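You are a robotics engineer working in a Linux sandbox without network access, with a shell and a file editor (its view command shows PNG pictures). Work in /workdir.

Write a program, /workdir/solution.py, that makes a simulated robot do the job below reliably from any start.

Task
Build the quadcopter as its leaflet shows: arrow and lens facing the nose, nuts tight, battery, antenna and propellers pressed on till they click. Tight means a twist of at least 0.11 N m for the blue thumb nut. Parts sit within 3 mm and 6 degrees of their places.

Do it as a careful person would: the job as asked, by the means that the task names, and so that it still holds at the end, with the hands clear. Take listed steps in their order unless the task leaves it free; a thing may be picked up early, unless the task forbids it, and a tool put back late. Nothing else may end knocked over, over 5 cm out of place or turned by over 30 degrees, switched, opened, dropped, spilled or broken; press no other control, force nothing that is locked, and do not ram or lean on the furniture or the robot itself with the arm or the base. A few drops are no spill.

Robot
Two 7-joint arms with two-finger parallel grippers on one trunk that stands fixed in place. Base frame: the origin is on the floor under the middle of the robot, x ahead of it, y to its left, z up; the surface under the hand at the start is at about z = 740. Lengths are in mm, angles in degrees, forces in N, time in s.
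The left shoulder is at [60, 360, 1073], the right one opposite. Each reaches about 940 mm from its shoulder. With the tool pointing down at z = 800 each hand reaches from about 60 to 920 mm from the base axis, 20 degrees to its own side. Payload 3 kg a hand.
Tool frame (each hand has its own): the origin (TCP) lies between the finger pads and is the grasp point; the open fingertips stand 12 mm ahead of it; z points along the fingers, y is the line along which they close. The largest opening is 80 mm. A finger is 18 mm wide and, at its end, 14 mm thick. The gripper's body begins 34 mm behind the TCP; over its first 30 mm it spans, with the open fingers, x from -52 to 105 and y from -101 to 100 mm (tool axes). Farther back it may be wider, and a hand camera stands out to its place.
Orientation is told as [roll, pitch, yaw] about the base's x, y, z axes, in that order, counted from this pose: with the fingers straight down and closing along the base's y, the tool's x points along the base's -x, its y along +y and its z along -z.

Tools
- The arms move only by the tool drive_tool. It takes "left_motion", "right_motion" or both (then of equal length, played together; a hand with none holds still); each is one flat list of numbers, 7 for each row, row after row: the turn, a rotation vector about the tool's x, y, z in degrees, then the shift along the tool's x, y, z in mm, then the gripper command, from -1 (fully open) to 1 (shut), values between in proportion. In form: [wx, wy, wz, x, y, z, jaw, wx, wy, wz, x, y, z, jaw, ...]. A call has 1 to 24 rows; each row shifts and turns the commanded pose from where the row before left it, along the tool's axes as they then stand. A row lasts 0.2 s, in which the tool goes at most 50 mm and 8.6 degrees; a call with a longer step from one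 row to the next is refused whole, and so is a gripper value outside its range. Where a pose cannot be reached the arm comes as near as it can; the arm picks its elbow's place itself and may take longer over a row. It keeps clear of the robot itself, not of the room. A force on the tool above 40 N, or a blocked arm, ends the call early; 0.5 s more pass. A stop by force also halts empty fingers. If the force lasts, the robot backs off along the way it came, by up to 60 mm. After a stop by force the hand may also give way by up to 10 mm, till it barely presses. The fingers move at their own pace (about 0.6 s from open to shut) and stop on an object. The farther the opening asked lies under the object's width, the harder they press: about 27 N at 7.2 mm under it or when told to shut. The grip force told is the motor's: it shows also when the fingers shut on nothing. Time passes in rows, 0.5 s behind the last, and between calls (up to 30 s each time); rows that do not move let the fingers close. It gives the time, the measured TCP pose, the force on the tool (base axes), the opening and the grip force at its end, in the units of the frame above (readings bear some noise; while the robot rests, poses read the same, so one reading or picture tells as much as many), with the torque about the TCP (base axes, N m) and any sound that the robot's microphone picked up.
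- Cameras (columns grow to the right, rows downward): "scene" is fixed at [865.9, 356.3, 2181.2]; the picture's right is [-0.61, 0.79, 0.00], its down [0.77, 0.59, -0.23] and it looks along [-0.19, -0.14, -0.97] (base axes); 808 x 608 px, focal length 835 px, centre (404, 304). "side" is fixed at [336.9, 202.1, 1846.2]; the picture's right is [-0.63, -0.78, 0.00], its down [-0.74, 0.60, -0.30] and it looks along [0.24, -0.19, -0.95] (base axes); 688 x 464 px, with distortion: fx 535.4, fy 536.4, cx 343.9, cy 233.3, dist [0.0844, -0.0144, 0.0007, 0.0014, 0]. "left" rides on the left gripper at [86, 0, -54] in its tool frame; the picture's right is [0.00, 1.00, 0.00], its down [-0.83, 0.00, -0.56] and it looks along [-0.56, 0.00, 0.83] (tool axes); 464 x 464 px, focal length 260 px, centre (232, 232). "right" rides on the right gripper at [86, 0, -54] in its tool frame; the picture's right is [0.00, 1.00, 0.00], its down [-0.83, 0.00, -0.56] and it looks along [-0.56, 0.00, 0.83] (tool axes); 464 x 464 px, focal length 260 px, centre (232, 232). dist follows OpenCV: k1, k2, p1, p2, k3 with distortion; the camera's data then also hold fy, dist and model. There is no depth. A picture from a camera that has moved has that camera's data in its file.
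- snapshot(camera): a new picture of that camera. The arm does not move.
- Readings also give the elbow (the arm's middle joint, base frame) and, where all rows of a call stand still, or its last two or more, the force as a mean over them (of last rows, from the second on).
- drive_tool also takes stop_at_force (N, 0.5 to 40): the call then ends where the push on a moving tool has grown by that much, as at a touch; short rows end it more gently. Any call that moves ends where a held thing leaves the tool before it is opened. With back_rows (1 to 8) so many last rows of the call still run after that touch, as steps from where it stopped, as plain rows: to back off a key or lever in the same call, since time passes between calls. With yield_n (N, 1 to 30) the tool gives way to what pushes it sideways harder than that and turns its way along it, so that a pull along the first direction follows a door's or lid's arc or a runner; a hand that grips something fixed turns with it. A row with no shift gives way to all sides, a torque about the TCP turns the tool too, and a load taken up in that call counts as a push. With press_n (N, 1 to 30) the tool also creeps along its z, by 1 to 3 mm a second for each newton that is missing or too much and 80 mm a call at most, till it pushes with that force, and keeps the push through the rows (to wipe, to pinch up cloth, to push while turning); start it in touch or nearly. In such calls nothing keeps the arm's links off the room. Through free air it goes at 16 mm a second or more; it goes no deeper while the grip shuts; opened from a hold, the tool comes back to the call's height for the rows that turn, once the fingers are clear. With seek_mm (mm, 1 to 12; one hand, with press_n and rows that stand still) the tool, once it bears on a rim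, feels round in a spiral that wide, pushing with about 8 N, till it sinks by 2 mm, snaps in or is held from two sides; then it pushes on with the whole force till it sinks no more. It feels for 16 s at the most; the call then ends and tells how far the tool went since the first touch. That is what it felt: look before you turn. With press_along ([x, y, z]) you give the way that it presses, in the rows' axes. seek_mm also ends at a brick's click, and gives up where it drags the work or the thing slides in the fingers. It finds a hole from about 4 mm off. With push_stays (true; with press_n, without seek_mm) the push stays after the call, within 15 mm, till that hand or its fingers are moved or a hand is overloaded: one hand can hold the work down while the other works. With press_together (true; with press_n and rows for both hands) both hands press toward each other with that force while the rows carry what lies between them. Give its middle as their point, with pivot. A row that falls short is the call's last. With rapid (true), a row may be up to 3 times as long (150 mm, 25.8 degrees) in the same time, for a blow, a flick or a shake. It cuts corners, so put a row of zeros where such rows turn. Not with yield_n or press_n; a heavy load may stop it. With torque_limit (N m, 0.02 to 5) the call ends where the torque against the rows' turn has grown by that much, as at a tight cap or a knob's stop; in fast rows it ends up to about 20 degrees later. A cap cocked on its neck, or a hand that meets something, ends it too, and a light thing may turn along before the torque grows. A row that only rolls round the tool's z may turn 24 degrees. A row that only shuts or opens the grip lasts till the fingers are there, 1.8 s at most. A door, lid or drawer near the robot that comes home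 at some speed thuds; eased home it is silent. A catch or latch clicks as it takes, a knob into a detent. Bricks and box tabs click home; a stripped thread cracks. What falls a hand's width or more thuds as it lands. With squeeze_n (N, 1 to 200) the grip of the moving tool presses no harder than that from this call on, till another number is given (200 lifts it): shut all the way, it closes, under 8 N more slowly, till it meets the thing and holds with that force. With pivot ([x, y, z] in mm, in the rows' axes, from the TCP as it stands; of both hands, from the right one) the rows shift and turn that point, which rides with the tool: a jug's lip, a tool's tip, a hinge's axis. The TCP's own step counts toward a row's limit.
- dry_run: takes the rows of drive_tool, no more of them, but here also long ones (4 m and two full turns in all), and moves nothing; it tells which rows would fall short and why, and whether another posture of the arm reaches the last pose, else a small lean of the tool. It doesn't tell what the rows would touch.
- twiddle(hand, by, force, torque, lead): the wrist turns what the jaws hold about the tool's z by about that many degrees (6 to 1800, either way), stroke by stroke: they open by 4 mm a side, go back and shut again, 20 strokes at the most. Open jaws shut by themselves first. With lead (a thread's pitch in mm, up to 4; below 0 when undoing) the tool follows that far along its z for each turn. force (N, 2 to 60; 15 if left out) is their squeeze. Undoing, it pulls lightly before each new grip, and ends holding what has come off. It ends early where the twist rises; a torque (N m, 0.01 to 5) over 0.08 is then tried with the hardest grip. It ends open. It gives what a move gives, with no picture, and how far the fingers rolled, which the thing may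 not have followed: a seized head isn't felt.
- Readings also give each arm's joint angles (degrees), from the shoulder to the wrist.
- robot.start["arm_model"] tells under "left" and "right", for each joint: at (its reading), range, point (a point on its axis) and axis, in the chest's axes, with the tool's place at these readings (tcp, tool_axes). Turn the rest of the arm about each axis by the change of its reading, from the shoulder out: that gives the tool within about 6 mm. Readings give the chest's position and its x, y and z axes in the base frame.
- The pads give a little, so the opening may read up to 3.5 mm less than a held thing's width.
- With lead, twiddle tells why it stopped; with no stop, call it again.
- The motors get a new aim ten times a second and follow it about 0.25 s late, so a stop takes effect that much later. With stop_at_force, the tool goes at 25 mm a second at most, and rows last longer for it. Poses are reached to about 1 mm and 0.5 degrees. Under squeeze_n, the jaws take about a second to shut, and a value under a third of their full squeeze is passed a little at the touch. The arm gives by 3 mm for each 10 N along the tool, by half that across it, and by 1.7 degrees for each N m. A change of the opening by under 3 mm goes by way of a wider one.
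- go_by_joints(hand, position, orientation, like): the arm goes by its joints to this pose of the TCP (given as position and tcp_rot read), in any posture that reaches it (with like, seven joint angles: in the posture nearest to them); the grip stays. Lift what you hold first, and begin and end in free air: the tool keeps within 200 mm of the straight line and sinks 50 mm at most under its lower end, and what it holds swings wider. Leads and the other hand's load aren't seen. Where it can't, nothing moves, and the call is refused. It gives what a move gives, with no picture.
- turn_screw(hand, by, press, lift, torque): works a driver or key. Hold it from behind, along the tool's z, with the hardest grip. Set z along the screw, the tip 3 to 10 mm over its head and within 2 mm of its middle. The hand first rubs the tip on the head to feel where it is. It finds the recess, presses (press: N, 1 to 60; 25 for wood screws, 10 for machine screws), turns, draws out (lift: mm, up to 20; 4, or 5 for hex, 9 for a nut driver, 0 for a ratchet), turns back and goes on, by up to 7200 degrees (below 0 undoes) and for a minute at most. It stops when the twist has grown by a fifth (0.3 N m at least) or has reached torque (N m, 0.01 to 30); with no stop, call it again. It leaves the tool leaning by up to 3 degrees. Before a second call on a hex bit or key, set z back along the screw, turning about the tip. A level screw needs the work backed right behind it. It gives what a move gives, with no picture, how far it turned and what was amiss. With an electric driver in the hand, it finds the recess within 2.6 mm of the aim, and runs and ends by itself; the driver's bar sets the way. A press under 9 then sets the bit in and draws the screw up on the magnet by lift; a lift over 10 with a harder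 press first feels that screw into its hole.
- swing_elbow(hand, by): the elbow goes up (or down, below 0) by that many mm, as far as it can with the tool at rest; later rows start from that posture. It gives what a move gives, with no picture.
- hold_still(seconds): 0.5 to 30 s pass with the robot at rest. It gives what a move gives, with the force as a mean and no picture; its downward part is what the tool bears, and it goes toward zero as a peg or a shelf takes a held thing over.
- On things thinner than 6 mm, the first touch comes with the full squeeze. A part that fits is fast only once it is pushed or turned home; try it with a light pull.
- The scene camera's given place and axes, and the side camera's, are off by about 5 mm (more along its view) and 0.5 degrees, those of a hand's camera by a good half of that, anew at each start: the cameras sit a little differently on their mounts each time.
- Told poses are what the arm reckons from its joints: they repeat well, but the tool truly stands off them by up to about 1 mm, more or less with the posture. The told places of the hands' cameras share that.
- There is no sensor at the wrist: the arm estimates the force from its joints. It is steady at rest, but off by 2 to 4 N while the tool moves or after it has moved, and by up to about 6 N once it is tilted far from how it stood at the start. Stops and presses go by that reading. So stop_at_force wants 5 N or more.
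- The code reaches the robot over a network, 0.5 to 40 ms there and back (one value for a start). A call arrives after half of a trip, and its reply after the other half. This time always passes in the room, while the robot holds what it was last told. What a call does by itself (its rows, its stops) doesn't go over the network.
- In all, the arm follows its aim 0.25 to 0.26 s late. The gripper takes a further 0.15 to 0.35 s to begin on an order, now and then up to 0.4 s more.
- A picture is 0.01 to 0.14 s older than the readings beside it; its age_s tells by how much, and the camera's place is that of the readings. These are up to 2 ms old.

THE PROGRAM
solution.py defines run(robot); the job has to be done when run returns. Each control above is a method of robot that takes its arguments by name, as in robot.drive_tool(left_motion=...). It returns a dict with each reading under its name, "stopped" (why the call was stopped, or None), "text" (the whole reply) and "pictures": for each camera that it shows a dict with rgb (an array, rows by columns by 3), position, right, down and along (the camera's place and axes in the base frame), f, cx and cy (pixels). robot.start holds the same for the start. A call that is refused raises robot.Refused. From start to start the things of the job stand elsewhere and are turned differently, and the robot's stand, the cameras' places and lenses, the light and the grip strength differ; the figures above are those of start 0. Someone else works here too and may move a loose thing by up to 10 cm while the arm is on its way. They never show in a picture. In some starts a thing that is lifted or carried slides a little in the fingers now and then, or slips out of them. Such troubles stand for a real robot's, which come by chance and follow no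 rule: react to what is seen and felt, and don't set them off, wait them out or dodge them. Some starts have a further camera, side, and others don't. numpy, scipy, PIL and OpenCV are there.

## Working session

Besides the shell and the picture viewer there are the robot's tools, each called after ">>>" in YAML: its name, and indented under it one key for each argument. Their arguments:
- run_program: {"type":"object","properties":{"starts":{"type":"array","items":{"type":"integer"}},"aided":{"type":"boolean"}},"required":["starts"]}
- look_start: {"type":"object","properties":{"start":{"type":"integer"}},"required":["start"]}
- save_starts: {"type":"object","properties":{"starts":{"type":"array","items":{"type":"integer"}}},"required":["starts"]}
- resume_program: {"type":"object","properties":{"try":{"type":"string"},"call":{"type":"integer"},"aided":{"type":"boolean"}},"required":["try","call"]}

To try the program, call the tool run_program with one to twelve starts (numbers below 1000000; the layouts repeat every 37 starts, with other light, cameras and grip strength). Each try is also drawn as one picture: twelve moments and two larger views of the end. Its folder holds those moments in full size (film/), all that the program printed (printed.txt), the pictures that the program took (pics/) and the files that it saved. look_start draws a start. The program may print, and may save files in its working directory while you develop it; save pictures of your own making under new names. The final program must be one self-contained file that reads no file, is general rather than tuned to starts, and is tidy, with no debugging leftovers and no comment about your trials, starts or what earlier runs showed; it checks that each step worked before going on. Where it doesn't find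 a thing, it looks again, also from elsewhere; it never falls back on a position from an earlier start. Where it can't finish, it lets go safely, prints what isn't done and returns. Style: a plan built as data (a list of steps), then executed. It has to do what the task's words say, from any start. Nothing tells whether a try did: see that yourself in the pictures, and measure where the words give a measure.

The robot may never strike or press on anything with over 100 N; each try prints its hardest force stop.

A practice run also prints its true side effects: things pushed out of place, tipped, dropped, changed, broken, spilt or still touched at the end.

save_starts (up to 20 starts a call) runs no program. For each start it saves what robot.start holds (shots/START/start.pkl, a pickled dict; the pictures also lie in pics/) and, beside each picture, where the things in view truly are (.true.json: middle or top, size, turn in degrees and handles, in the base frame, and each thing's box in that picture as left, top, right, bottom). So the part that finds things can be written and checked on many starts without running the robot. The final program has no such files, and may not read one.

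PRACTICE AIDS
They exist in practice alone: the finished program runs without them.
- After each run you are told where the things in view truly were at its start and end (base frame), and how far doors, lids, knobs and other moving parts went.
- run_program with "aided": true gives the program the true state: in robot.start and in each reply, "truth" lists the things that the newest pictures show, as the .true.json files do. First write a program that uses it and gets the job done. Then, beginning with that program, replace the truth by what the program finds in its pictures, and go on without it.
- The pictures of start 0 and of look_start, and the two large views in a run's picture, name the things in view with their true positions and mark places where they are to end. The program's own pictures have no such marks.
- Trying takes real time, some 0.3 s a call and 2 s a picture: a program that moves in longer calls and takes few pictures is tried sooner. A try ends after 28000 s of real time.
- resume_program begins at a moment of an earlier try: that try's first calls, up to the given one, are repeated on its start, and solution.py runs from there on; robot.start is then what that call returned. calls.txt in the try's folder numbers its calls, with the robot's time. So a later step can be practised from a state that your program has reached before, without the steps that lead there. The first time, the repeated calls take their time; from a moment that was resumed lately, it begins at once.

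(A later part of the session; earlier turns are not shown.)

```bash
cd /workdir; cat src/h_moves.py
```

```text
# ---------------------------------------------------------------- finding, taking and setting down parts

Grasp = collections.namedtuple('Grasp', 'hand on_part width opening swing cost')


def together(hands, goals):
    """Moves both hands at once."""
    paths = [hand.poses([goal]) for hand, goal in zip(hands, goals)]
    count = max(map(len, paths)) + 2
    paths = [path + path[-1:] * (count - len(path)) for path in paths]
    for first in range(0, count, 24):
        reply = hands[0].robot.drive_tool(**{hand.name + '_motion': hand.rows(path[first:first + 24])
                                             for hand, path in zip(hands, paths)})
        for hand, path in zip(hands, paths):
            hand.read(reply)
            hand.aim = hand.tcp if reply['stopped'] or 'is now the measured' in reply['text'] else path[first:first + 24][-1]
        if reply['stopped']:
            return


@functools.cache
def holds(kind, any_way):
    """The tool's poses on a part: upright ones, those that serve to stand a toppled one up, or all.

    Each comes with a cost, the width there, the width that the open fingers must clear, and the swing by which
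    the part falls in line with fingers that are skew or off its middle as they shut. The cheapest comes first."""
    skews, leans = (0,), [(0, 0)] if kind is kind.upright else [(-25, 0), (42, 0)]
    if any_way:
        leans = list(itertools.product((0, 10, -10, 20, -20, 30, -30, 38, 45), (0, 7, -7)))
        skews = (0,) if kind.period == ROUND else (0, 15, -15, 30, -30, 45, -45)[:7 if 'propeller' in kind.name else 5]
    turns, found = range(0, 360, ROUND if kind.period == ROUND else 180), []
    for grip, turn, skew, (pitch, roll) in itertools.product(kind.grips + any_way * kind.spare, turns, skews, leans):
        x, y, z, yaw, width = grip
        T = backed(tool(x, y, z - 8, yaw + turn + skew, pitch, roll), 8)
        T = raised(T, z - 12.5 - apply(T, finger_points(width + 10))[:, 2].min())
        points = apply(inv(T), kind.top)
        span = max(width, 2 * np.abs(points[(np.abs(points[:, 0]) < 11) & (points[:, 2] < 15), 1]).max(initial=0) * bool(skew))
        swing = flat(x, y, 0, skew) @ flat(-x, -y, 0)
        cost = (abs(pitch) + 4 * abs(roll) + 2 * abs(skew)) / 8 + 3 * (grip not in kind.grips)
        if span < 71 and (any_way or T[:3, 2] @ kind.rest[:3, 2] < 0):
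            found.append((cost, T, width, span, swing))
        if span < 56 and any_way and roll == x == y == 0 and kind.shape.high[2] < 30:
            found += [(cost + 4, shifted(T, by), width, 70, shifted(swing, by)) for by in np.outer(BOTH, T[:3, 1]) * (70 - span) / 2]
    return sorted(found, key=lambda hold: hold[0])


class Handler:
    """Both hands at the bench; one works while the other is parked."""

    def __init__(self, robot):
        self.hands = [Hand(robot, 'left'), Hand(robot, 'right')]
        self.bench = Bench()
        self.site, self.surveys = None, 0

    # ---- moving about

    def travel(self, hand, goal, lowest=100):
        """Takes the hand to the goal on the lowest way that is clear."""
        for other in self.hands:
            if other is not hand:
                self.park(other)
        self.follow(hand, goal, lowest)

    def park(self, hand):
        goal = tool(310, 430 * hand.side, TABLE + 320)
        if np.linalg.norm((goal - hand.tcp)[:3, 3]) > 20:
            self.follow(hand, goal, 160)

    def follow(self, hand, goal, lowest):
        room = self.bench.room(hand.held)
        load = apply(hand.in_hand, hand.held.kind.shape.points[::6]) if hand.held else np.zeros((0, 3))
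        opening = max(hand.width, hand.opening)
        best = None
        for detour, height in itertools.product((0, 120, 240), (40, 70, 100, 130, 170, 220, 280, 340)):
            ends = [backed(T, max(TABLE + max(height, lowest) - T[2, 3], 0) / -T[2, 2]) for T in (hand.aim, goal)]
            inner = [shifted(T, detour * unit(np.array([420 - T[0, 3], 100 * hand.side - T[1, 3], 0]))) if T[0, 3] > 520 else T
                     for T in ends]
            corners = [ends[0], *inner, ends[1], goal]
            poses = hand.poses(corners, 12)
            across = [T for T in poses if min(np.linalg.norm((T - end)[:2, 3]) for end in ends) > 30
                      and T[2, 3] > min(end[2, 3] for end in ends) - 1] or poses[-1:]
            depth = room.depth(poses, opening, load)
            depth = max(depth.max() - max(depth[0], depth[-1]), 0)
            cost = (20 * depth + room.depth(across, opening, load, wide=True).max() + (height + detour) / 30
                    + 2 * max(max(map(hand.stretch, poses)) - 700, 0))
            if best is None or cost < best[0]:
                best = cost, depth, corners
        _, depth, corners = best
        corners = [T for T, before in zip(corners, [hand.aim] + corners) if not np.allclose(T, before)] or [goal]
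        done = hand.go(*corners, still=2, **({'stop_at_force': 10} if depth > 2 else {}))
        hand.aim = hand.tcp
        if not done and np.linalg.norm((goal - hand.tcp)[:3, 3]) > 8:
            raise Setback(f'the {hand.name} hand was stopped on its way: {hand.reply["stopped"]}')

    # ---- looking

    def look(self, hand):
        view = hand.look()
        if hand.held:
            self.check_load(hand, view)
        return view

    def survey(self):
        """Pairs of views of the whole table from both hands, from other places each time."""
        back, aside = ((0, 0), (30, 70), (15, -70))[self.surveys % 3]
        self.surveys += 1
        for hand in self.hands:
            hand.opening = 80.0
            if hand.tcp[2, 3] < TABLE + 200:
                self.park(hand)
        together(self.hands, [raised(hand.aim, max(TABLE + 345 - hand.aim[2, 3], 0)) for hand in self.hands])
        pairs = []
        for x, pitch, ys in ((420, 20, (420, -140)), (420, 20, (140, -420)), (625, 10, (140, -420)), (625, 10, (420, -140))):
            views = []
            for half in (-25, 25):
                together(self.hands, [tool(x - back, y + aside + half, TABLE + 420, 0, pitch) @ inv(pose(hand.camera.nominal[:3, 3]))
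                                      for hand, y in zip(self.hands, ys)])
                views.append([hand.look() for hand in self.hands])
            pairs += zip(*views)
        return pairs

    def calibrate(self, hand, part):
        """Finds the error of the hand camera's mount from views of a large part with the wrist turned three ways."""
        room, views = self.bench.room(), []
        inwards = unit((hand.shoulder - part.T[:3, 3]) * (1, 1, 0))
        for turn, height in ((75, 95), (0, 150), (-75, 95)):
            places = [shifted(tool(*part.T[:2, 3], TABLE + height, hand.bearing(part.T[:3, 3]) + turn * hand.side),
                              back * (inwards + (0, 0, 0.3))) for back in range(0, 300, 20)]
            self.travel(hand, next(T for T in places if hand.reaches(T) and room.depth([T], 80, wide=True)[0] == 0))
            views.append(hand.look())
        self.find_near(part, views)
        return calibrate(part.kind.shape, part.T, views)

    def explore(self, step):
        """Finds the furniture and all parts, and calibrates the cameras."""
        pairs = self.survey()
        views = [view for pair in pairs for view in pair]
        for hand in self.hands:
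            balance([view for view in views if view.camera is hand.camera])
        found = search(KINDS['frame'], Mosaic(views, *TABLE_TOP))
        if not found:
            raise Setback('the frame is not to be seen')
        frame = found[0]
        self.bench.loose = [frame]
        self.bench.furniture = furniture(pairs, Relief().add(apply(frame.T, frame.kind.top)))
        for hand in self.hands[::-1]:
            frame.T, support = self.calibrate(hand, frame)
            if support < 0.4:
                hand.camera.error = np.eye(4)
                raise Setback(f'the {hand.name} camera could not be calibrated')
        self.bench.loose = []
        self.take_stock(pairs)

    def take_stock(self, pairs):
        """Finds the loose parts and the furniture in a survey's views."""
        bench = self.bench
        mosaic = Mosaic([view for pair in pairs for view in pair], *TABLE_TOP)
        bench.loose = []
        for kind in KINDS.values():
            wanted = kind.count - sum(part.kind is kind for part in bench.built.values())
            if wanted:
                bench.loose += search(kind, mosaic, bench.parts(), wanted)
        tops = Relief()
        for part in bench.parts():
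            tops.add(apply(part.T, part.kind.top))
        bench.furniture = furniture(pairs, tops)

    def find_near(self, part, views, taken=(), reach=125):
        """Searches the views for a part round its last known place, apart from the taken parts; tells whether it was found."""
        found = search(part.kind.upright, Mosaic(views, part.T[:2, 3] - reach, part.T[:2, 3] + reach), taken)
        if found:
            part.kind, part.T = found[0].kind, found[0].T
        return bool(found)

    def sight(self, part, views):
        """Refines a loose part's pose from close views; tells whether it lies where it was thought to."""
        T, support = part.kind.fit(part.T, views, (6, 6, 0.45, 0.15, 0.15, 10), self.bench.around(part), prior=levelled(part.T))
        last = Outline(part.kind.shape, T, views[-1], self.bench.around(part)).support(T)
        note('sight', part.kind.name, offset_of(inv(part.T) @ T), support, last.mean())
        if len(last) < 10 or min(support, last.mean()) < 0.45:
            return False
        part.T = T
        return True

    def seek(self, hand, part, taken=()):
        """Looks for a part that is not where it was, from above and then from other sides; tells whether it was found."""
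        views = []
        for height, turn in ((190, 0), (230, 60), (230, -60)):
            self.travel(hand, self.lookout(hand, part.T[:3, 3], height, turn))
            views.append(self.look(hand))
            if self.find_near(part, views, taken):
                return True
        return False

    def seek_loose(self, hand, part):
        """Finds a loose part again, or else strikes it off, so that the whole table is searched."""
        taken = [other for other in self.bench.parts(part) if other.kind.name == part.kind.name or other not in self.bench.loose]
        if not self.seek(hand, part, taken):
            self.bench.loose.remove(part)

    def loose_part(self, kind, near):
        """The loose part of this kind that lies nearest to a pose."""
        if not any(part.kind.upright is kind for part in self.bench.loose):
            self.take_stock(self.survey())
        parts = [part for part in self.bench.loose if part.kind.upright is kind]
        if not parts:
            raise Setback(f'no {kind.name} is to be seen')
        return min(parts, key=lambda part: np.linalg.norm((part.T - near)[:2, 3]) + 100 * len(part.failed))

    def lookout(self, hand, point, height, turn):
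        """A clear pose within reach from which the hand's camera sees the surroundings of the point."""
        room = self.bench.room(hand.held)
        yaw = hand.bearing(point) + turn
        inwards = unit((hand.shoulder - point) * (1, 1, 0))
        above = flat(*point[:2], TABLE + height, yaw) @ pose((30, 0, 0)) @ DOWN
        places = [shifted(above, back * (inwards + (0, 0, 0.6))) for back in range(0, 300, 20)]
        return next((T for T in places if hand.reaches(T) and room.depth([T], 80, wide=True)[0] == 0), places[-1])

    # ---- choosing a grasp

    def grasps(self, part, T, goals=None, room=None):
        """The ways to take the part from pose T, best first: proper ones that reach a goal too, or without goals, any."""
        room, found, bound = room or self.bench.room(part), [], np.inf
        for (effort, on_part, width, span, swing), hand in itertools.product(holds(part.kind, not goals), self.hands):
            if effort > bound:
                break
            G = T @ on_part
            if not (hand.reaches(G) and hand.reaches(backed(G, 100))) or goals and not any(hand.reaches(goal @ on_part) for goal in goals):
                continue
            least = (effort + 3 * sum(np.abs(offset_of(inv(other) @ on_part)).max() < 12 for other in part.failed)
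                     + np.interp(abs(hand.spin(G)), (0, 150, 170), (0, 1, 4)) + np.interp(hand.stretch(G), (600, 690, 710), (0, 2, 9))
                     + max(-hand.side * G[1, 3], 0) / 50)
            if least < bound:
                way = [backed(G, by) for by in (0, 30, 60, 100)]
                least += 12 * (not np.allclose(swing, np.eye(4)) and room.near.at(apply(T @ swing, part.kind.top)).any())
                for spare in (14, 8):
                    opening = min(span + spare, 80)
                    cost = (least + (14 - spare) / 3 + 10 * room.depth(way, opening).max()
                            + min(room.depth(way, opening, wide=True).max(), 40) / 10)
                    found.append(Grasp(hand, on_part, width, opening, swing, cost))
                    bound = min(bound, cost + 4)
        return sorted(found, key=lambda grasp: grasp.cost)

    # ---- taking and setting down

    def take(self, part, grasp):
        hand, on_part = grasp.hand, grasp.on_part
        hand.opening, planned, views = grasp.opening, part.T, []
        part.failed.append(on_part)
        for distance in (100, 40):
            if views:
                hand.go(backed(part.T @ on_part, distance), step=20)
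            else:
                self.travel(hand, backed(part.T @ on_part, distance))
            views.append(hand.look())
            if not self.sight(part, views):
                self.seek_loose(hand, part)
                raise Setback(f'the {part.kind.name} is not where it was')
            if np.abs(offset_of(inv(planned) @ part.T)).max() > 7:
                raise Setback(f'the {part.kind.name} has moved')
        G = part.T @ on_part
        hand.go(backed(G, 8), step=8, still=0, stop_at_force=7) and hand.go(G, step=2.5, stop_at_force=7)
        note('down', offset_of(inv(part.T @ on_part) @ hand.tcp), hand.force, hand.reply['stopped'])
        if apply(inv(G), hand.tcp[:3, 3])[2] < -2.5:
            hand.go(backed(G, 60), step=15)
            raise Setback(f'a finger came down on something beside the {part.kind.name}')
        hand.set_jaws(0)
        note('shut', hand.width, grasp.width, hand.force)
        if not grasp.width - 4.5 < hand.width < grasp.width + 3:
            hand.set_jaws(grasp.opening)
            hand.go(backed(G, 60), step=15)
            raise Setback(f'the fingers missed the {part.kind.name}')
        view, options = hand.look(), []
        middle = apply(on_part, (0, 0, 8))
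        for share in (0, 0.2, 0.4, 0.6, 0.8)[:5 if yaw_of(grasp.swing) else 1]:
            T = part.T @ pose(middle, (0, 0, -share * yaw_of(grasp.swing))) @ pose(-middle) @ grasp.swing
            T = shifted(T, hand.tcp[:3, 1] * (hand.tcp[:3, 1] @ (hand.tcp - G)[:3, 3]))
            slack = 1, 1, 0.2, 0.7 if on_part[2, 1] ** 2 < 1e-3 else 5, 0.2, 3
            options += [(T, 0.35), part.kind.fit(T, [view], slack, self.bench.around(part))]
        T, support = max(options, key=lambda option: option[1])
        note('held', offset_of(inv(part.T) @ T), support, offset_of(inv(T) @ hand.tcp @ DOWN))
        part.T = T
        hand.held, hand.in_hand, hand.grip_width = part, inv(hand.tcp) @ part.T, hand.width
        hand.grip_outline = Outline(part.kind.shape, part.T, view, self.bench.around(part)).learn(part.T)
        part.failed.pop()
        hand.go(raised(hand.aim, 12), step=6, still=0)

    def check_load(self, hand, view):
        """Follows the held part's pose in the fingers by the edges that it showed when taken, and hides it in the view."""
        part = hand.held
        if hand.width < hand.grip_width - 4:
            raise Setback(f'the {part.kind.name} slipped out')
        expected, outline = hand.tcp @ hand.in_hand, hand.grip_outline.in_view(view)
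        if len(outline.points) > 15:
            options = []
            for x, z, pitch in ((0, 0, 0), (0, 3, 0), (0, 7, 0), (3, 0, 0), (-3, 0, 0), (0, 0, 5), (0, 0, -5), (0, 2, 12), (0, 2, -12)):
                T = hand.tcp @ pose((x, 0, z), (0, pitch, 0)) @ hand.in_hand
                for reach in (2, 1.5) if not options else (7, 4, 2.5, 1.5):
                    T = align([outline], T, expected, (2, 0.5, 3, 1, 4, 0.01 if part.kind.period == ROUND else 2), reach)
                options.append((outline.support(T).mean() - 0.04 * bool(options), T))
            support, T = max(options, key=lambda option: option[0])
            shift = np.linalg.norm(outline.project(T)[0] - outline.project(expected)[0], axis=1).mean()
            note('load', offset_of(inv(expected) @ T), support, shift, len(outline.points))
            if support > 0.4 and shift > 0.45:
                note('SLID', offset_of(inv(hand.tcp) @ T @ inv(hand.in_hand)))
                hand.in_hand = inv(hand.tcp) @ T
        part.T = hand.tcp @ hand.in_hand
        view.hidden.append(part.thing)

    def let_go(self, hand, rise=45):
        part, hand.held = hand.held, None
        part.T = hand.tcp @ hand.in_hand
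        hand.set_jaws(hand.grip_width + 9)
        hand.go(backed(hand.aim, 15), step=5, still=0)
        hand.go(backed(hand.aim, rise - 15), step=15)
        return part

    def set_down(self, hand, T):
        """Lays the held part on the table at pose T."""
        self.travel(hand, raised(T @ inv(hand.in_hand), 22), 40)
        self.look(hand)
        G = T @ inv(hand.in_hand)
        hand.go(raised(G, 6), step=8, still=0, stop_at_force=7) and hand.go(raised(G, -1.3), step=1.2, stop_at_force=6)
        part = self.let_go(hand, 70)
        part.T = levelled(part.T)
        if not self.sight(part, [hand.look()]):
            self.seek_loose(hand, part)
            raise Setback(f'the {part.kind.name} did not stay where it was laid')

    def free_place(self, hand, goals=None):
        """A pose on the table for the held part, clear of all else and of the drone's site, at which it is easy to take again."""
        part, on_part, room = hand.held, inv(hand.in_hand), self.bench.room(hand.held)
        space = Relief(room.near.heights).add(apply(self.site, DRONE.top)).distances()
        options = np.array(list(itertools.product(range(280, 720, 20), range(-440, 441, 20), range(0, 360, 30))), float)
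        points = part.kind.top[::len(part.kind.top) // 40]
        clearance = np.zeros(len(options))
        for yaw in range(0, 360, 30):
            rows = options[:, 2] == yaw
            clearance[rows] = space.at(options[rows, None, :2] + turned(points[:, :2], yaw)).min(1)
        to_site = np.linalg.norm(options[:, :2] - self.site[:2, 3], axis=1)
        costs = (np.maximum(60 - clearance, 0) / 5 + np.linalg.norm(options[:, :2] - part.T[:2, 3], axis=1) / 200 + to_site / 150
                 + np.abs(wrap(options[:, 2] - yaw_of(part.T))) / 180
                 + 1e3 * ((clearance < 8) | (to_site < 160 * (part.kind.name == 'antenna'))))
        best, tried = None, 0
        for index in np.argsort(costs):
            if best and (costs[index] > best[0] or tried > 400) or costs[index] > 1e3:
                break
            T = flat(*options[index, :2], TABLE, options[index, 2])
            G = T @ on_part
            if hand.reaches(G) and hand.reaches(backed(G, 70)):
                again, tried = self.grasps(part, T, goals or [T], room), tried + 1
                cost = costs[index] + 10 * room.depth([G, backed(G, 40)], hand.grip_width + 9).max() + (again[0].cost if again else 99) / 3
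                if best is None or cost < best[0]:
                    best = cost, T
        note('place', part.kind.name, best and (best[0], offset_of(best[1]), offset_of(best[1] @ on_part @ DOWN)), tried)
        return best[1] if best else levelled(part.T)

    def shift(self, part, goals=None):
        """Moves a part, taken in whatever way is possible, to a free place."""
        options = self.grasps(part, part.T)
        if not options:
            raise Setback(f'the {part.kind.name} is out of reach')
        grasp = options[0]
        note('shift', part.kind.name, grasp.hand.name, offset_of(grasp.on_part @ DOWN), yaw_of(grasp.swing), grasp.cost)
        self.take(part, grasp)
        self.set_down(grasp.hand, self.free_place(grasp.hand, goals))

    def stand_up(self, hand):
        """Sets the toppled part that the hand holds on its foot."""
        part, rest = hand.held, hand.held.kind.rest
        part.kind, part.T, part.failed, hand.in_hand = part.kind.upright, part.T @ rest, [], hand.in_hand @ rest
        hand.grip_outline.refer_to(rest)
        self.set_down(hand, self.free_place(hand))

    def free_hands(self):
        """After a setback, lays down what a hand still holds, or looks for what has slipped out of it."""
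        for hand in self.hands:
            part = hand.held
            if part:
                hand.set_jaws(0)
                part.T = levelled(hand.tcp @ hand.in_hand)
                if hand.width > hand.grip_width - 4:
                    self.set_down(hand, self.free_place(hand))
                else:
                    hand.held, hand.opening = None, 50
                    self.seek_loose(hand, part)
```

```bash
cd /workdir; cat src/f_kit.py src/g_bench.py src/b_parts.py
```

```text
# ---------------------------------------------------------------- the kinds of parts and the plan

class Kind:
    """A kind of part. It looks the same after a turn by `period`; a grip is (x, y, z, yaw, width).

    It is put on with one of its `grips`; the `spare` ones only serve to fetch it from an awkward place."""

    def __init__(self, name, count, solids, period, grips, spare, entry=0.0, holes=((0, 0),), play=(0.35, 0.35, 0.2, 0.3, 0.3, 0.6)):
        self.name, self.count, self.solids, self.period, self.entry = name, count, solids, period, entry
        self.grips, self.spare, self.holes = grips, spare, np.c_[np.array(holes), np.zeros(len(holes))]
        self.shape, self.play = Shape(solids), np.array(play)
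        self.pattern = pattern(self.shape)
        top = from_above(self.shape, 1.5)[0]
        self.top = top[np.isfinite(top[..., 2])]
        self.radius = np.linalg.norm(self.top[:, :2], axis=1).max()
        self.twins = [flat(0, 0, 0, yaw) for yaw in range(0, 360, period)]
        self.upright, self.rest, self.toppled = self, np.eye(4), []

    def may_lie(self, rest, grips, spare):
        """Adds a kind for such a part that has toppled into the pose `rest`; its grips serve to stand it up."""
        kind = Kind(self.name, 0, [(apply(rest, points), colour) for points, colour in self.solids], 360, grips, spare)
        kind.upright, kind.rest = self, rest
        self.toppled.append(kind)

    def fit(self, T, views, slack, *more, **options):
        return fit(self.shape, T, views, (*slack[:5], 0.01 if self.period == ROUND else slack[5]), *more, **options)


def all_round(x, z, width):
    return [(x, 0, z, yaw, width) for yaw in range(0, 180, 30)]


ROUND = 20
ARM_GRIPS = [(-5, 0, 14.3, 0, 14.5)], [(-48, 0, 14.3, 0, 16), (-28, 0, 14.3, 0, 16), *all_round(MOTOR, 26, 28)]
ARM_HOLES, ARM_PLAY = [(22 - ARM, 0), (46 - ARM, 0)], (0.3, 0.9, 0.25, 0.4, 0.3, 1)
PROPELLER_GRIPS = [(0, 0, 13.8, 0, 15.8)], [g for s in BOTH for g in ((0, 0, 13.8, s * 15, 17), (s * 29, 0, 13.8, 0, 16))]
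KINDS = {kind.name: kind for kind in (
    Kind('frame', 1, frame_solids(), 360, [(POCKET, 0, 17.5, 0, 28.5)], all_round(STUD, 30, 5) + all_round(-STUD, 30, 5)),
    Kind('red arm', 2, arm_solids(RED), 360, *ARM_GRIPS, 8, ARM_HOLES, ARM_PLAY),
    Kind('silver arm', 2, arm_solids(SILVER), 360, *ARM_GRIPS, 8, ARM_HOLES, ARM_PLAY),
    Kind('canopy', 1, canopy_solids(), 180, [(0, 0, 14.5, 0, 44)],
         [(46, 0, 14.5, 0, 26), (-46, 0, 14.5, 0, 26), (0, 0, 28, 90, 65)], 32, [(STUD, 0), (-STUD, 0)]),
    Kind('power board', 1, board_solids(), 180, [(0, 0, 14, 0, 52.8)],
         [(42, 0, 14, 0, 24.8), (-42, 0, 14, 0, 24.8), (0, 12, 21.5, 90, 27.2), (0, -12, 21.5, 90, 27.2)], 40, [(STUD, 0), (-STUD, 0)]),
    Kind('battery', 1, battery_solids(), 180, [(0, 0, 19.5, 0, 30)], [(0, 0, 16, 90, 58)], 5, rect(58, 30)),
    Kind('orange propeller', 2, propeller_solids(ORANGE, 1), 180, *PROPELLER_GRIPS, 9, play=(0.2, 0.2, 0.3, 0.7, 0.7, 15)),
    Kind('green propeller', 2, propeller_solids(MINT, -1), 180, *PROPELLER_GRIPS, 9, play=(0.2, 0.2, 0.3, 0.7, 0.7, 15)),
    Kind('flight controller', 1, controller_solids(), 360, [(0, 0, 14, 0, 34.3)], [(0, 0, 14, 90, 34.3)], 9, rect(24, 24)),
    Kind('antenna', 1, antenna_solids(), ROUND, [(0, 0, 25, 0, 11.8)], [(0, 0, 48, 0, 15.7)], 8.5, play=(0.2, 0.2, 0.3, 1, 1, 0.01)),
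    Kind('nut', 2, nut_solids(), ROUND, [(0, 0, 18.5, 0, 18.3)], [(0, 0, 14, 0, 18.3)], 17, play=(0.15, 0.15, 1.5, 0.3, 0.3, 0.01)),
    Kind('camera', 1, camera_solids(), 360, [(0, 0, 23, 0, 21.7)], [(3.7, 0, 24, 90, 29)], 8.5, rect(22, 22), (0.35, 0.35, 0.4, 1, 1, 1.5)))}
KINDS['antenna'].may_lie(pose((-28, 0, 6.3), (0, 88, 0)), [(22, 0, 14, 0, 15.7)], [(-14, 0, 14, 0, 12.6)])

Step = collections.namedtuple('Step', 'action name kind base seat', defaults=(None,) * 3)
CORNERS = (('front right', 'red', 'orange', -45), ('front left', 'silver', 'green', 45),
           ('rear left', 'red', 'orange', 135), ('rear right', 'silver', 'green', -135))
PLAN = [  # the leaflet's steps: what to do, with which part and of what kind, and its seat on an earlier part
    Step('explore', 'bench'),
    Step('lay_out', 'frame', 'frame'),
    *[Step('lay', f'{corner} arm', f'{motor} arm', 'frame', flat(0, 0, 0, yaw) @ flat(ARM, 0, 0)) for corner, motor, _, yaw in CORNERS],
    Step('lay', 'power board', 'power board', 'frame', flat(0, 0, 12)),
    Step('lay', 'flight controller', 'flight controller', 'power board', flat(0, 0, 8)),
    Step('lay', 'camera', 'camera', 'frame', flat(POCKET, 0, 3.7)),
    Step('lay', 'canopy', 'canopy', 'frame', flat(0, 0, 20)),
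    Step('screw', 'front nut', 'nut', 'frame', flat(STUD, 0, 34.9)),
    Step('screw', 'rear nut', 'nut', 'frame', flat(-STUD, 0, 34.9)),
    *[Step('tighten', f'{end} nut') for end in ('rear', 'front', 'rear')],
    Step('click', 'battery', 'battery', 'canopy', flat(0, 0, 14.9)),
    Step('click', 'antenna', 'antenna', 'frame', flat(POST, 0, 11.8)),
    *[Step('click', f'{corner} propeller', f'{blade} propeller', f'{corner} arm', flat(MOTOR, 0, 32, 90)) for corner, _, blade, _ in CORNERS],
    Step('inspect', 'quadcopter')]


class Part:
    """A part at pose T, with the tool's poses on it that have failed; once built in, it belongs at `seat` on its `base`."""

    def __init__(self, kind, T):
        self.kind, self.T, self.failed, self.base, self.seat = kind, T, [], None, None

    @property
    def thing(self):
        return self.kind.shape, self.T

    @property
    def misfit(self):
        return offset_of(inv(self.base.T @ self.seat) @ self.T)


def fit_together(parts, views, around=(), reaches=(7, 4, 2.5, 1.5)):
    """Fits the frame, which comes first, and the parts that sit on it with some play; gives each part's edge supports."""
    prior, drawn = levelled(parts[0].T), None
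    for reach in reaches:
        if drawn is None or np.abs(offset_of(inv(drawn) @ parts[0].T)).max() > 1.5:
            drawn = parts[0].T
            outlines = [(index, Outline(part.kind.shape, part.T, view, [*(p.thing for p in parts if p is not part), *around], 350))
                        for index, part in enumerate(parts) for view in views]
            outlines = [(index, outline) for index, outline in outlines if len(outline.points) > 5]
        matches = [outline.match(parts[index].T, reach) for index, outline in outlines]
        for tolerance in (reach, reach / 2, reach / 2):
            blocks = [(-offset_of(inv(prior) @ parts[0].T), {0: np.eye(6)}, (6, 6, 0.7, 0.2, 0.2, 6))]
            for index, part in enumerate(parts[1:], 1):
                back = inv(part.T) @ part.base.T
                carried = np.kron(np.eye(2), back[:3, :3])
                carried[:3, 3:] = np.radians(np.cross(back[:3, 3], back[:3, :3].T).T)
                blocks.append((-part.misfit, {index: np.eye(6), parts.index(part.base): -carried}, part.kind.play))
            for (index, outline), found in zip(outlines, matches):
                miss, slopes = outline.equations(parts[index].T, found, tolerance)
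                blocks.append((miss, {index: slopes[:, :6]}, np.ones(len(miss))))
            A = np.vstack([np.hstack([slopes.get(index, np.zeros((len(miss), 6))) for index in range(len(parts))])
                           / np.array(spread)[:, None] for miss, slopes, spread in blocks])
            b = np.concatenate([miss / spread for miss, _, spread in blocks])
            for part, step in zip(parts, np.linalg.solve(A.T @ A, A.T @ b).reshape(-1, 6)):
                part.T = part.T @ pose(step[:3], step[3:])
    return [np.concatenate([[], *(outline.support(part.T) for index, outline in outlines if parts[index] is part)]) for part in parts]


def whole_drone():
    """The finished drone as one kind, in the frame's axes."""
    placed = {'frame': Part(KINDS['frame'], np.eye(4))}
    for step in PLAN:
        if step.base:
            placed[step.name] = Part(KINDS[step.kind], placed[step.base].T @ step.seat)
    return merged(placed.values(), np.eye(4))


def merged(parts, T):
    """The parts as one kind, in the axes of pose T."""
    solids = [(apply(inv(T) @ part.T, points), colour) for part in parts for points, colour in part.kind.solids]
    return Kind('drone', 1, solids, 360, [], [])


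DRONE = whole_drone()


# ---------------------------------------------------------------- what is known of the bench

ON_TABLE = (6, 6, 0.3, 0.3, 0.3, 15)
TABLE_TOP = (230, -660), (1040, 660)


class Room:
    """Tells how deep a hand, and what it holds, would come into a relief."""

    def __init__(self, furniture, parts):
        loose = Relief()
        for part in parts:
            loose.add(apply(part.T, part.kind.top))
        self.near, self.far, self.wide = (Relief(np.maximum(furniture.grown(a).heights, loose.grown(b).heights))
                                          for a, b in ((5, 2.5), (10, 5), (25, 12)))

    def depth(self, poses, opening, load=np.zeros((0, 3)), wide=False):
        """For each pose; `load` are points in the tool's axes. With `wide`, a good way round things is asked for."""
        poses = np.array(poses)
        depths = []
        for points, relief, gap in ((np.vstack([finger_points(opening), load]), self.near, 0), (BODY_POINTS, self.far, 3)):
            points = points @ poses[:, :3, :3].transpose(0, 2, 1) + poses[:, None, :3, 3]
            heights = (self.wide if wide else relief).at(points)
            depths.append((heights + gap + (heights > 0) * 10 * wide + TABLE - points[..., 2]).max(1))
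        return np.maximum(np.max(depths, 0), 0)


class Bench:
    """The furniture, the loose parts, and the parts of the drone under the names of their steps."""

    def __init__(self):
        self.furniture, self.loose, self.built = Relief(), [], {}

    def parts(self, but=None):
        return [part for part in (*self.loose, *self.built.values()) if part is not but]

    def room(self, but=None):
        return Room(self.furniture, self.parts(but))

    def around(self, part):
        return [other.thing for other in self.parts(part)
                if np.linalg.norm((other.T - part.T)[:2, 3]) < other.kind.radius + part.kind.radius + 30]

    def drone(self):
        """The built parts as one."""
        T = self.built['frame'].T
        return Part(merged(self.built.values(), T), T)

    def move_drone(self, T):
        change = T @ inv(self.built['frame'].T)
        for part in self.built.values():
            part.T = change @ part.T


def best_views(views, point, count=4):
    """The nearest views that show the point, from places well apart."""
    chosen = []
    for view in sorted(views, key=lambda view: np.linalg.norm(view.eye - point)):
        if view.clear(point[None])[0] > 0.5 and (len(views) <= count or all(np.linalg.norm(view.eye - v.eye) > 60 for v in chosen)):
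            chosen.append(view)
    return chosen[:count]


def search(kind, mosaic, taken=(), count=1):
    """Up to `count` parts of this kind, upright or toppled, that the mosaic's views show apart from the taken parts."""
    occupied = Relief()
    for part in taken:
        occupied.add(apply(part.T, part.kind.top))

    def free(kind, T):
        return (occupied.at(apply(T, kind.top)) > 0).mean() < 0.3
    turns = {'camera': range(0, 360, 45), 'flight controller': range(0, 360, 90)}.get(kind.name, (0,))
    kept = []
    for form, spread in itertools.product((kind, *kind.toppled), ((0,), (-9, 0, 9))):
        found = []
        for T, agreement in mosaic.candidates(form.pattern, form.period, count + (20 if kind.name == 'camera' else 6)):
            views = best_views(mosaic.views, T[:3, 3])
            if views and agreement > 0.4 and free(form, T) and len(found) * len(spread) ** 2 < 27:
                reach = max(3, 4 / views[0].pixel_size(T[:3, 3]))
                T, support = max((fit(form.shape, T @ flat(x, y, 0, turn), views, ON_TABLE, (), (reach, reach / 1.5, 2, 1.5), 150)
                                  for x in spread for y in spread for turn in turns), key=lambda result: result[1])
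                found.append((support * agreement ** 0.5, levelled(T)))
        note('search', form.name, form is kind, len(spread), [(round(score, 2), T[:2, 3].round()) for score, T in sorted(found, key=lambda r: -r[0])[:count + 1]])
        for score, T in sorted(found, key=lambda result: -result[0]):
            if score > 0.36 and free(form, T):
                occupied.add(apply(T, form.top))
                kept.append(Part(form, T))
                if len(kept) == count:
                    return kept
    return kept


# ---------------------------------------------------------------- the kit: x points to the nose, z up from a part's foot

TABLE = 740.0
MAT, HOLE, BLACK, CARBON, CHIP, CELL = (105, 128, 152), (10, 11, 13), (22, 22, 23), (52, 50, 50), (62, 60, 60), (68, 68, 70)
STEEL, SILVER, WHITE, GOLD, YELLOW = (135, 133, 126), (185, 186, 190), (225, 222, 214), (160, 125, 42), (205, 158, 45)
RED, ORANGE, GREEN, MINT, BLUE = (175, 32, 30), (225, 105, 35), (42, 115, 66), (145, 182, 135), (32, 75, 155)
LABEL, BOTH = (72, 72, 74), (1, -1)
STUD, POCKET, POST, ARM, MOTOR = 44.0, 71.2, -71.1, 75.0, 45.0


def frame_solids():
    out = [prism(CARBON, rect(168.2, 46, 10, 2), 0.6, 3.7)]
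    for angle in (45, 135, 225, 315):
        out.append(prism(CARBON, turned(np.vstack([circle(11, 46, n=24), circle(11, 20)]), angle), 0.6, 3.7))
        out += [lathe(STEEL, [(2.3, 3.7), (2.3, 9.7), (1.35, 11.7)], *turned(np.array([r, 0]), angle), n=12) for r in (22, 46)]
    for s in BOTH:
        out += [lathe((90, 89, 85), [(2.5, 3.7), (2.5, 33.7)], s * STUD, n=12),
                lathe(STEEL, [(2.5, 33.7), (2.5, 49.8), (1.4, 51.8)], s * STUD, n=12)]
    return out + walls(ORANGE, 28.5, 28.5, 2.5, 22.6, 22.6, 3.7, 12.1, POCKET) + [
        lathe((35, 35, 35), [(7.45, 3.7), (7.45, 11.8)], POST), lathe(GOLD, [(3, 11.8), (3, 18.2), (1.3, 20.3)], POST, n=12)]


def arm_solids(colour):
    def beam(*stations):
        return prism(CARBON, np.array([(x, s * w) for x, w in stations for s in BOTH]), 4.2, 12)
    return [beam((-61, 8), (-24.5, 8), (-6, 7)), beam((-6, 7), (MOTOR, 8.9)),
            lathe(CARBON, [(14.9, 4.2), (14.9, 12)], MOTOR, n=24), prism((35, 35, 36), rect(43.5, 23.8, 6, 35.5), 0, 3.8),
            lathe((35, 35, 36), [(14, 12), (14, 16.6)], MOTOR, n=24),
            lathe(colour, [(14, 16.6), (14, 29.8), (11.8, 32)], MOTOR, n=28),
            lathe(STEEL, [(2.5, 32), (2.5, 39), (1.35, 41)], MOTOR, n=12), decal(WHITE, rect(6.1, 8.1, 0, -13), 13.6),
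            *[decal(HOLE, circle(2.8, r - ARM), 12) for r in (22, 46)],
            *[decal((95, 50, 35), turned(circle(1.9, 9.4, n=10), a) + (MOTOR, 0), 32) for a in range(0, 360, 60)]]


def board_solids():
    out = []
    for outline in (rect(106.6, 24.8, 8.3), rect(58.8, 52.8, 7.4)):
        out += [prism(GREEN, outline, 6.4, 8), prism((85, 87, 90), outline, 0, 6.4)]
    for s in BOTH:
        out += [decal(HOLE, circle(2.9, s * STUD), 8), decal(CHIP, rect(7.3, 12.3, 0, s * 26), 8.35)]
        out += [decal(CHIP, rect(5.3, 4.8, 0, x, s * 22.5), 8.35) for x in range(-20, 21, 8)]
        out += [lathe(STEEL, [(1.6, 8), (1.6, 15), (0.75, 17)], s * 12, k * 12, 10) for k in BOTH]
    return out


def controller_solids():
    return [prism(BLUE, rect(34.3, 34.3, 4), 2.5, 8), prism((22, 35, 65), rect(34, 34, 4), 0, 2.5),
            *[decal(HOLE, circle(1.95, a * 12, b * 12), 8) for a in BOTH for b in BOTH],
            decal(CHIP, rect(9.2, 9.2, 0, -8), 8.3), *[decal(CHIP, rect(5.2, 3.2, 0, -1, s * 12), 8.3) for s in BOTH],
            decal(WHITE, rect(7, 5.2, 0, 2.45), 8), decal(WHITE, np.array([(5.9, 7.1), (5.9, -7.1), (15.6, 0)]), 8)]


def camera_solids():
    lens, _ = lathe(BLACK, [(6.85, 10.8), (6.85, 17.2), (5.85, 18.2)])
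    return [prism(WHITE, rect(21.7, 21.7, 2), 0, 27.2), (lens[:, [2, 0, 1]] + (0, 0, 18), BLACK)]


def canopy_solids():
    return [prism(MINT, rect(108, 26, 9), 0, 14.9), prism(MINT, rect(73.6, 44, 7.7), 0, 14.9),
            *walls(MINT, 65, 37, 3, 59, 31, 14.9, 19.9), *[decal(HOLE, circle(2.85, s * STUD), 14.9) for s in BOTH],
            *[decal((190, 145, 50), rect(3, 12, 0, s * 8), 14.9) for s in BOTH]]


def nut_solids():
    return [lathe(BLUE, [(9.15, 2.6), (9.15, 11.7)], n=24), lathe(BLUE, [(6, 0), (6, 2.6)]), decal(HOLE, circle(2.6), 11.7)]


def battery_solids():
    return [prism(CELL, rect(58, 30, 2.2), 0, 25), decal(LABEL, rect(36, 17), 25),
            *[prism(YELLOW, rect(5.2, 30.2, 0, s * 23), 8.5, 25.1) for s in BOTH]]


def antenna_solids():
    return [lathe(GOLD, [(6.3, 0), (6.3, 12)]), lathe(BLACK, [(5.9, 12), (5.9, 23.7), (2.5, 26.4)]),
            lathe(BLACK, [(2.5, 26.4), (2.5, 43.7)], n=12), lathe(RED, [(6.2, 43.7), (7.85, 45.3), (7.85, 54.5), (4.9, 57.5)])]


def propeller_solids(colour, twist):
    stations = (6.5, 18, 29, 41, 51, 57, 59.5)
    stripes = (43.2, 46.7, 49.9, 53.4)

    def section(x):
        width = np.interp(x, stations, (4.1, 6.5, 8.05, 7.2, 5.4, 3.1, 1.5))
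        rise = np.interp(x, stations, (2.4, 2.9, 2.5, 1.7, 1.15, 0.7, 0.5))
        return [(x, s * width, 5.2 + twist * s * rise + t) for s in BOTH for t in (-0.5, 0.5)]
    out = [lathe(colour, [(7.9, 0), (7.9, 9.2)]), decal(HOLE, circle(2.5), 9.2)]
    cuts = sorted(stations + stripes)
    for a, b in zip(cuts, cuts[1:]):
        shade = WHITE if np.searchsorted(stripes, (a + b) / 2) % 2 else colour
        out += [(np.array(section(a) + section(b)) * (s, s, 1), shade) for s in BOTH]
    return out


def finger_solids():
    """The finger on the tool's +y side, with its face at y = 0, drawn a little fat."""
    def block(colour, *levels):
        return solid(colour, *[(rect(lx, y1 - y0, 0, 0, (y0 + y1) / 2), z) for lx, y0, y1, z in levels])
    return [block((24, 24, 24), (18, -1, 9, -6), (18, -1, 9, 9), (11, -1, 9, 13)),
            block((120, 122, 122), (18, 8, 15, -6), (18, 8, 15, 9), (11, 8, 15, 13)),
            block((120, 122, 122), (19, 7, 16, -5), (21, 14, 26, -22)), block((120, 122, 122), (22, 8, 26, -20), (22, 8, 26, -38))]
```

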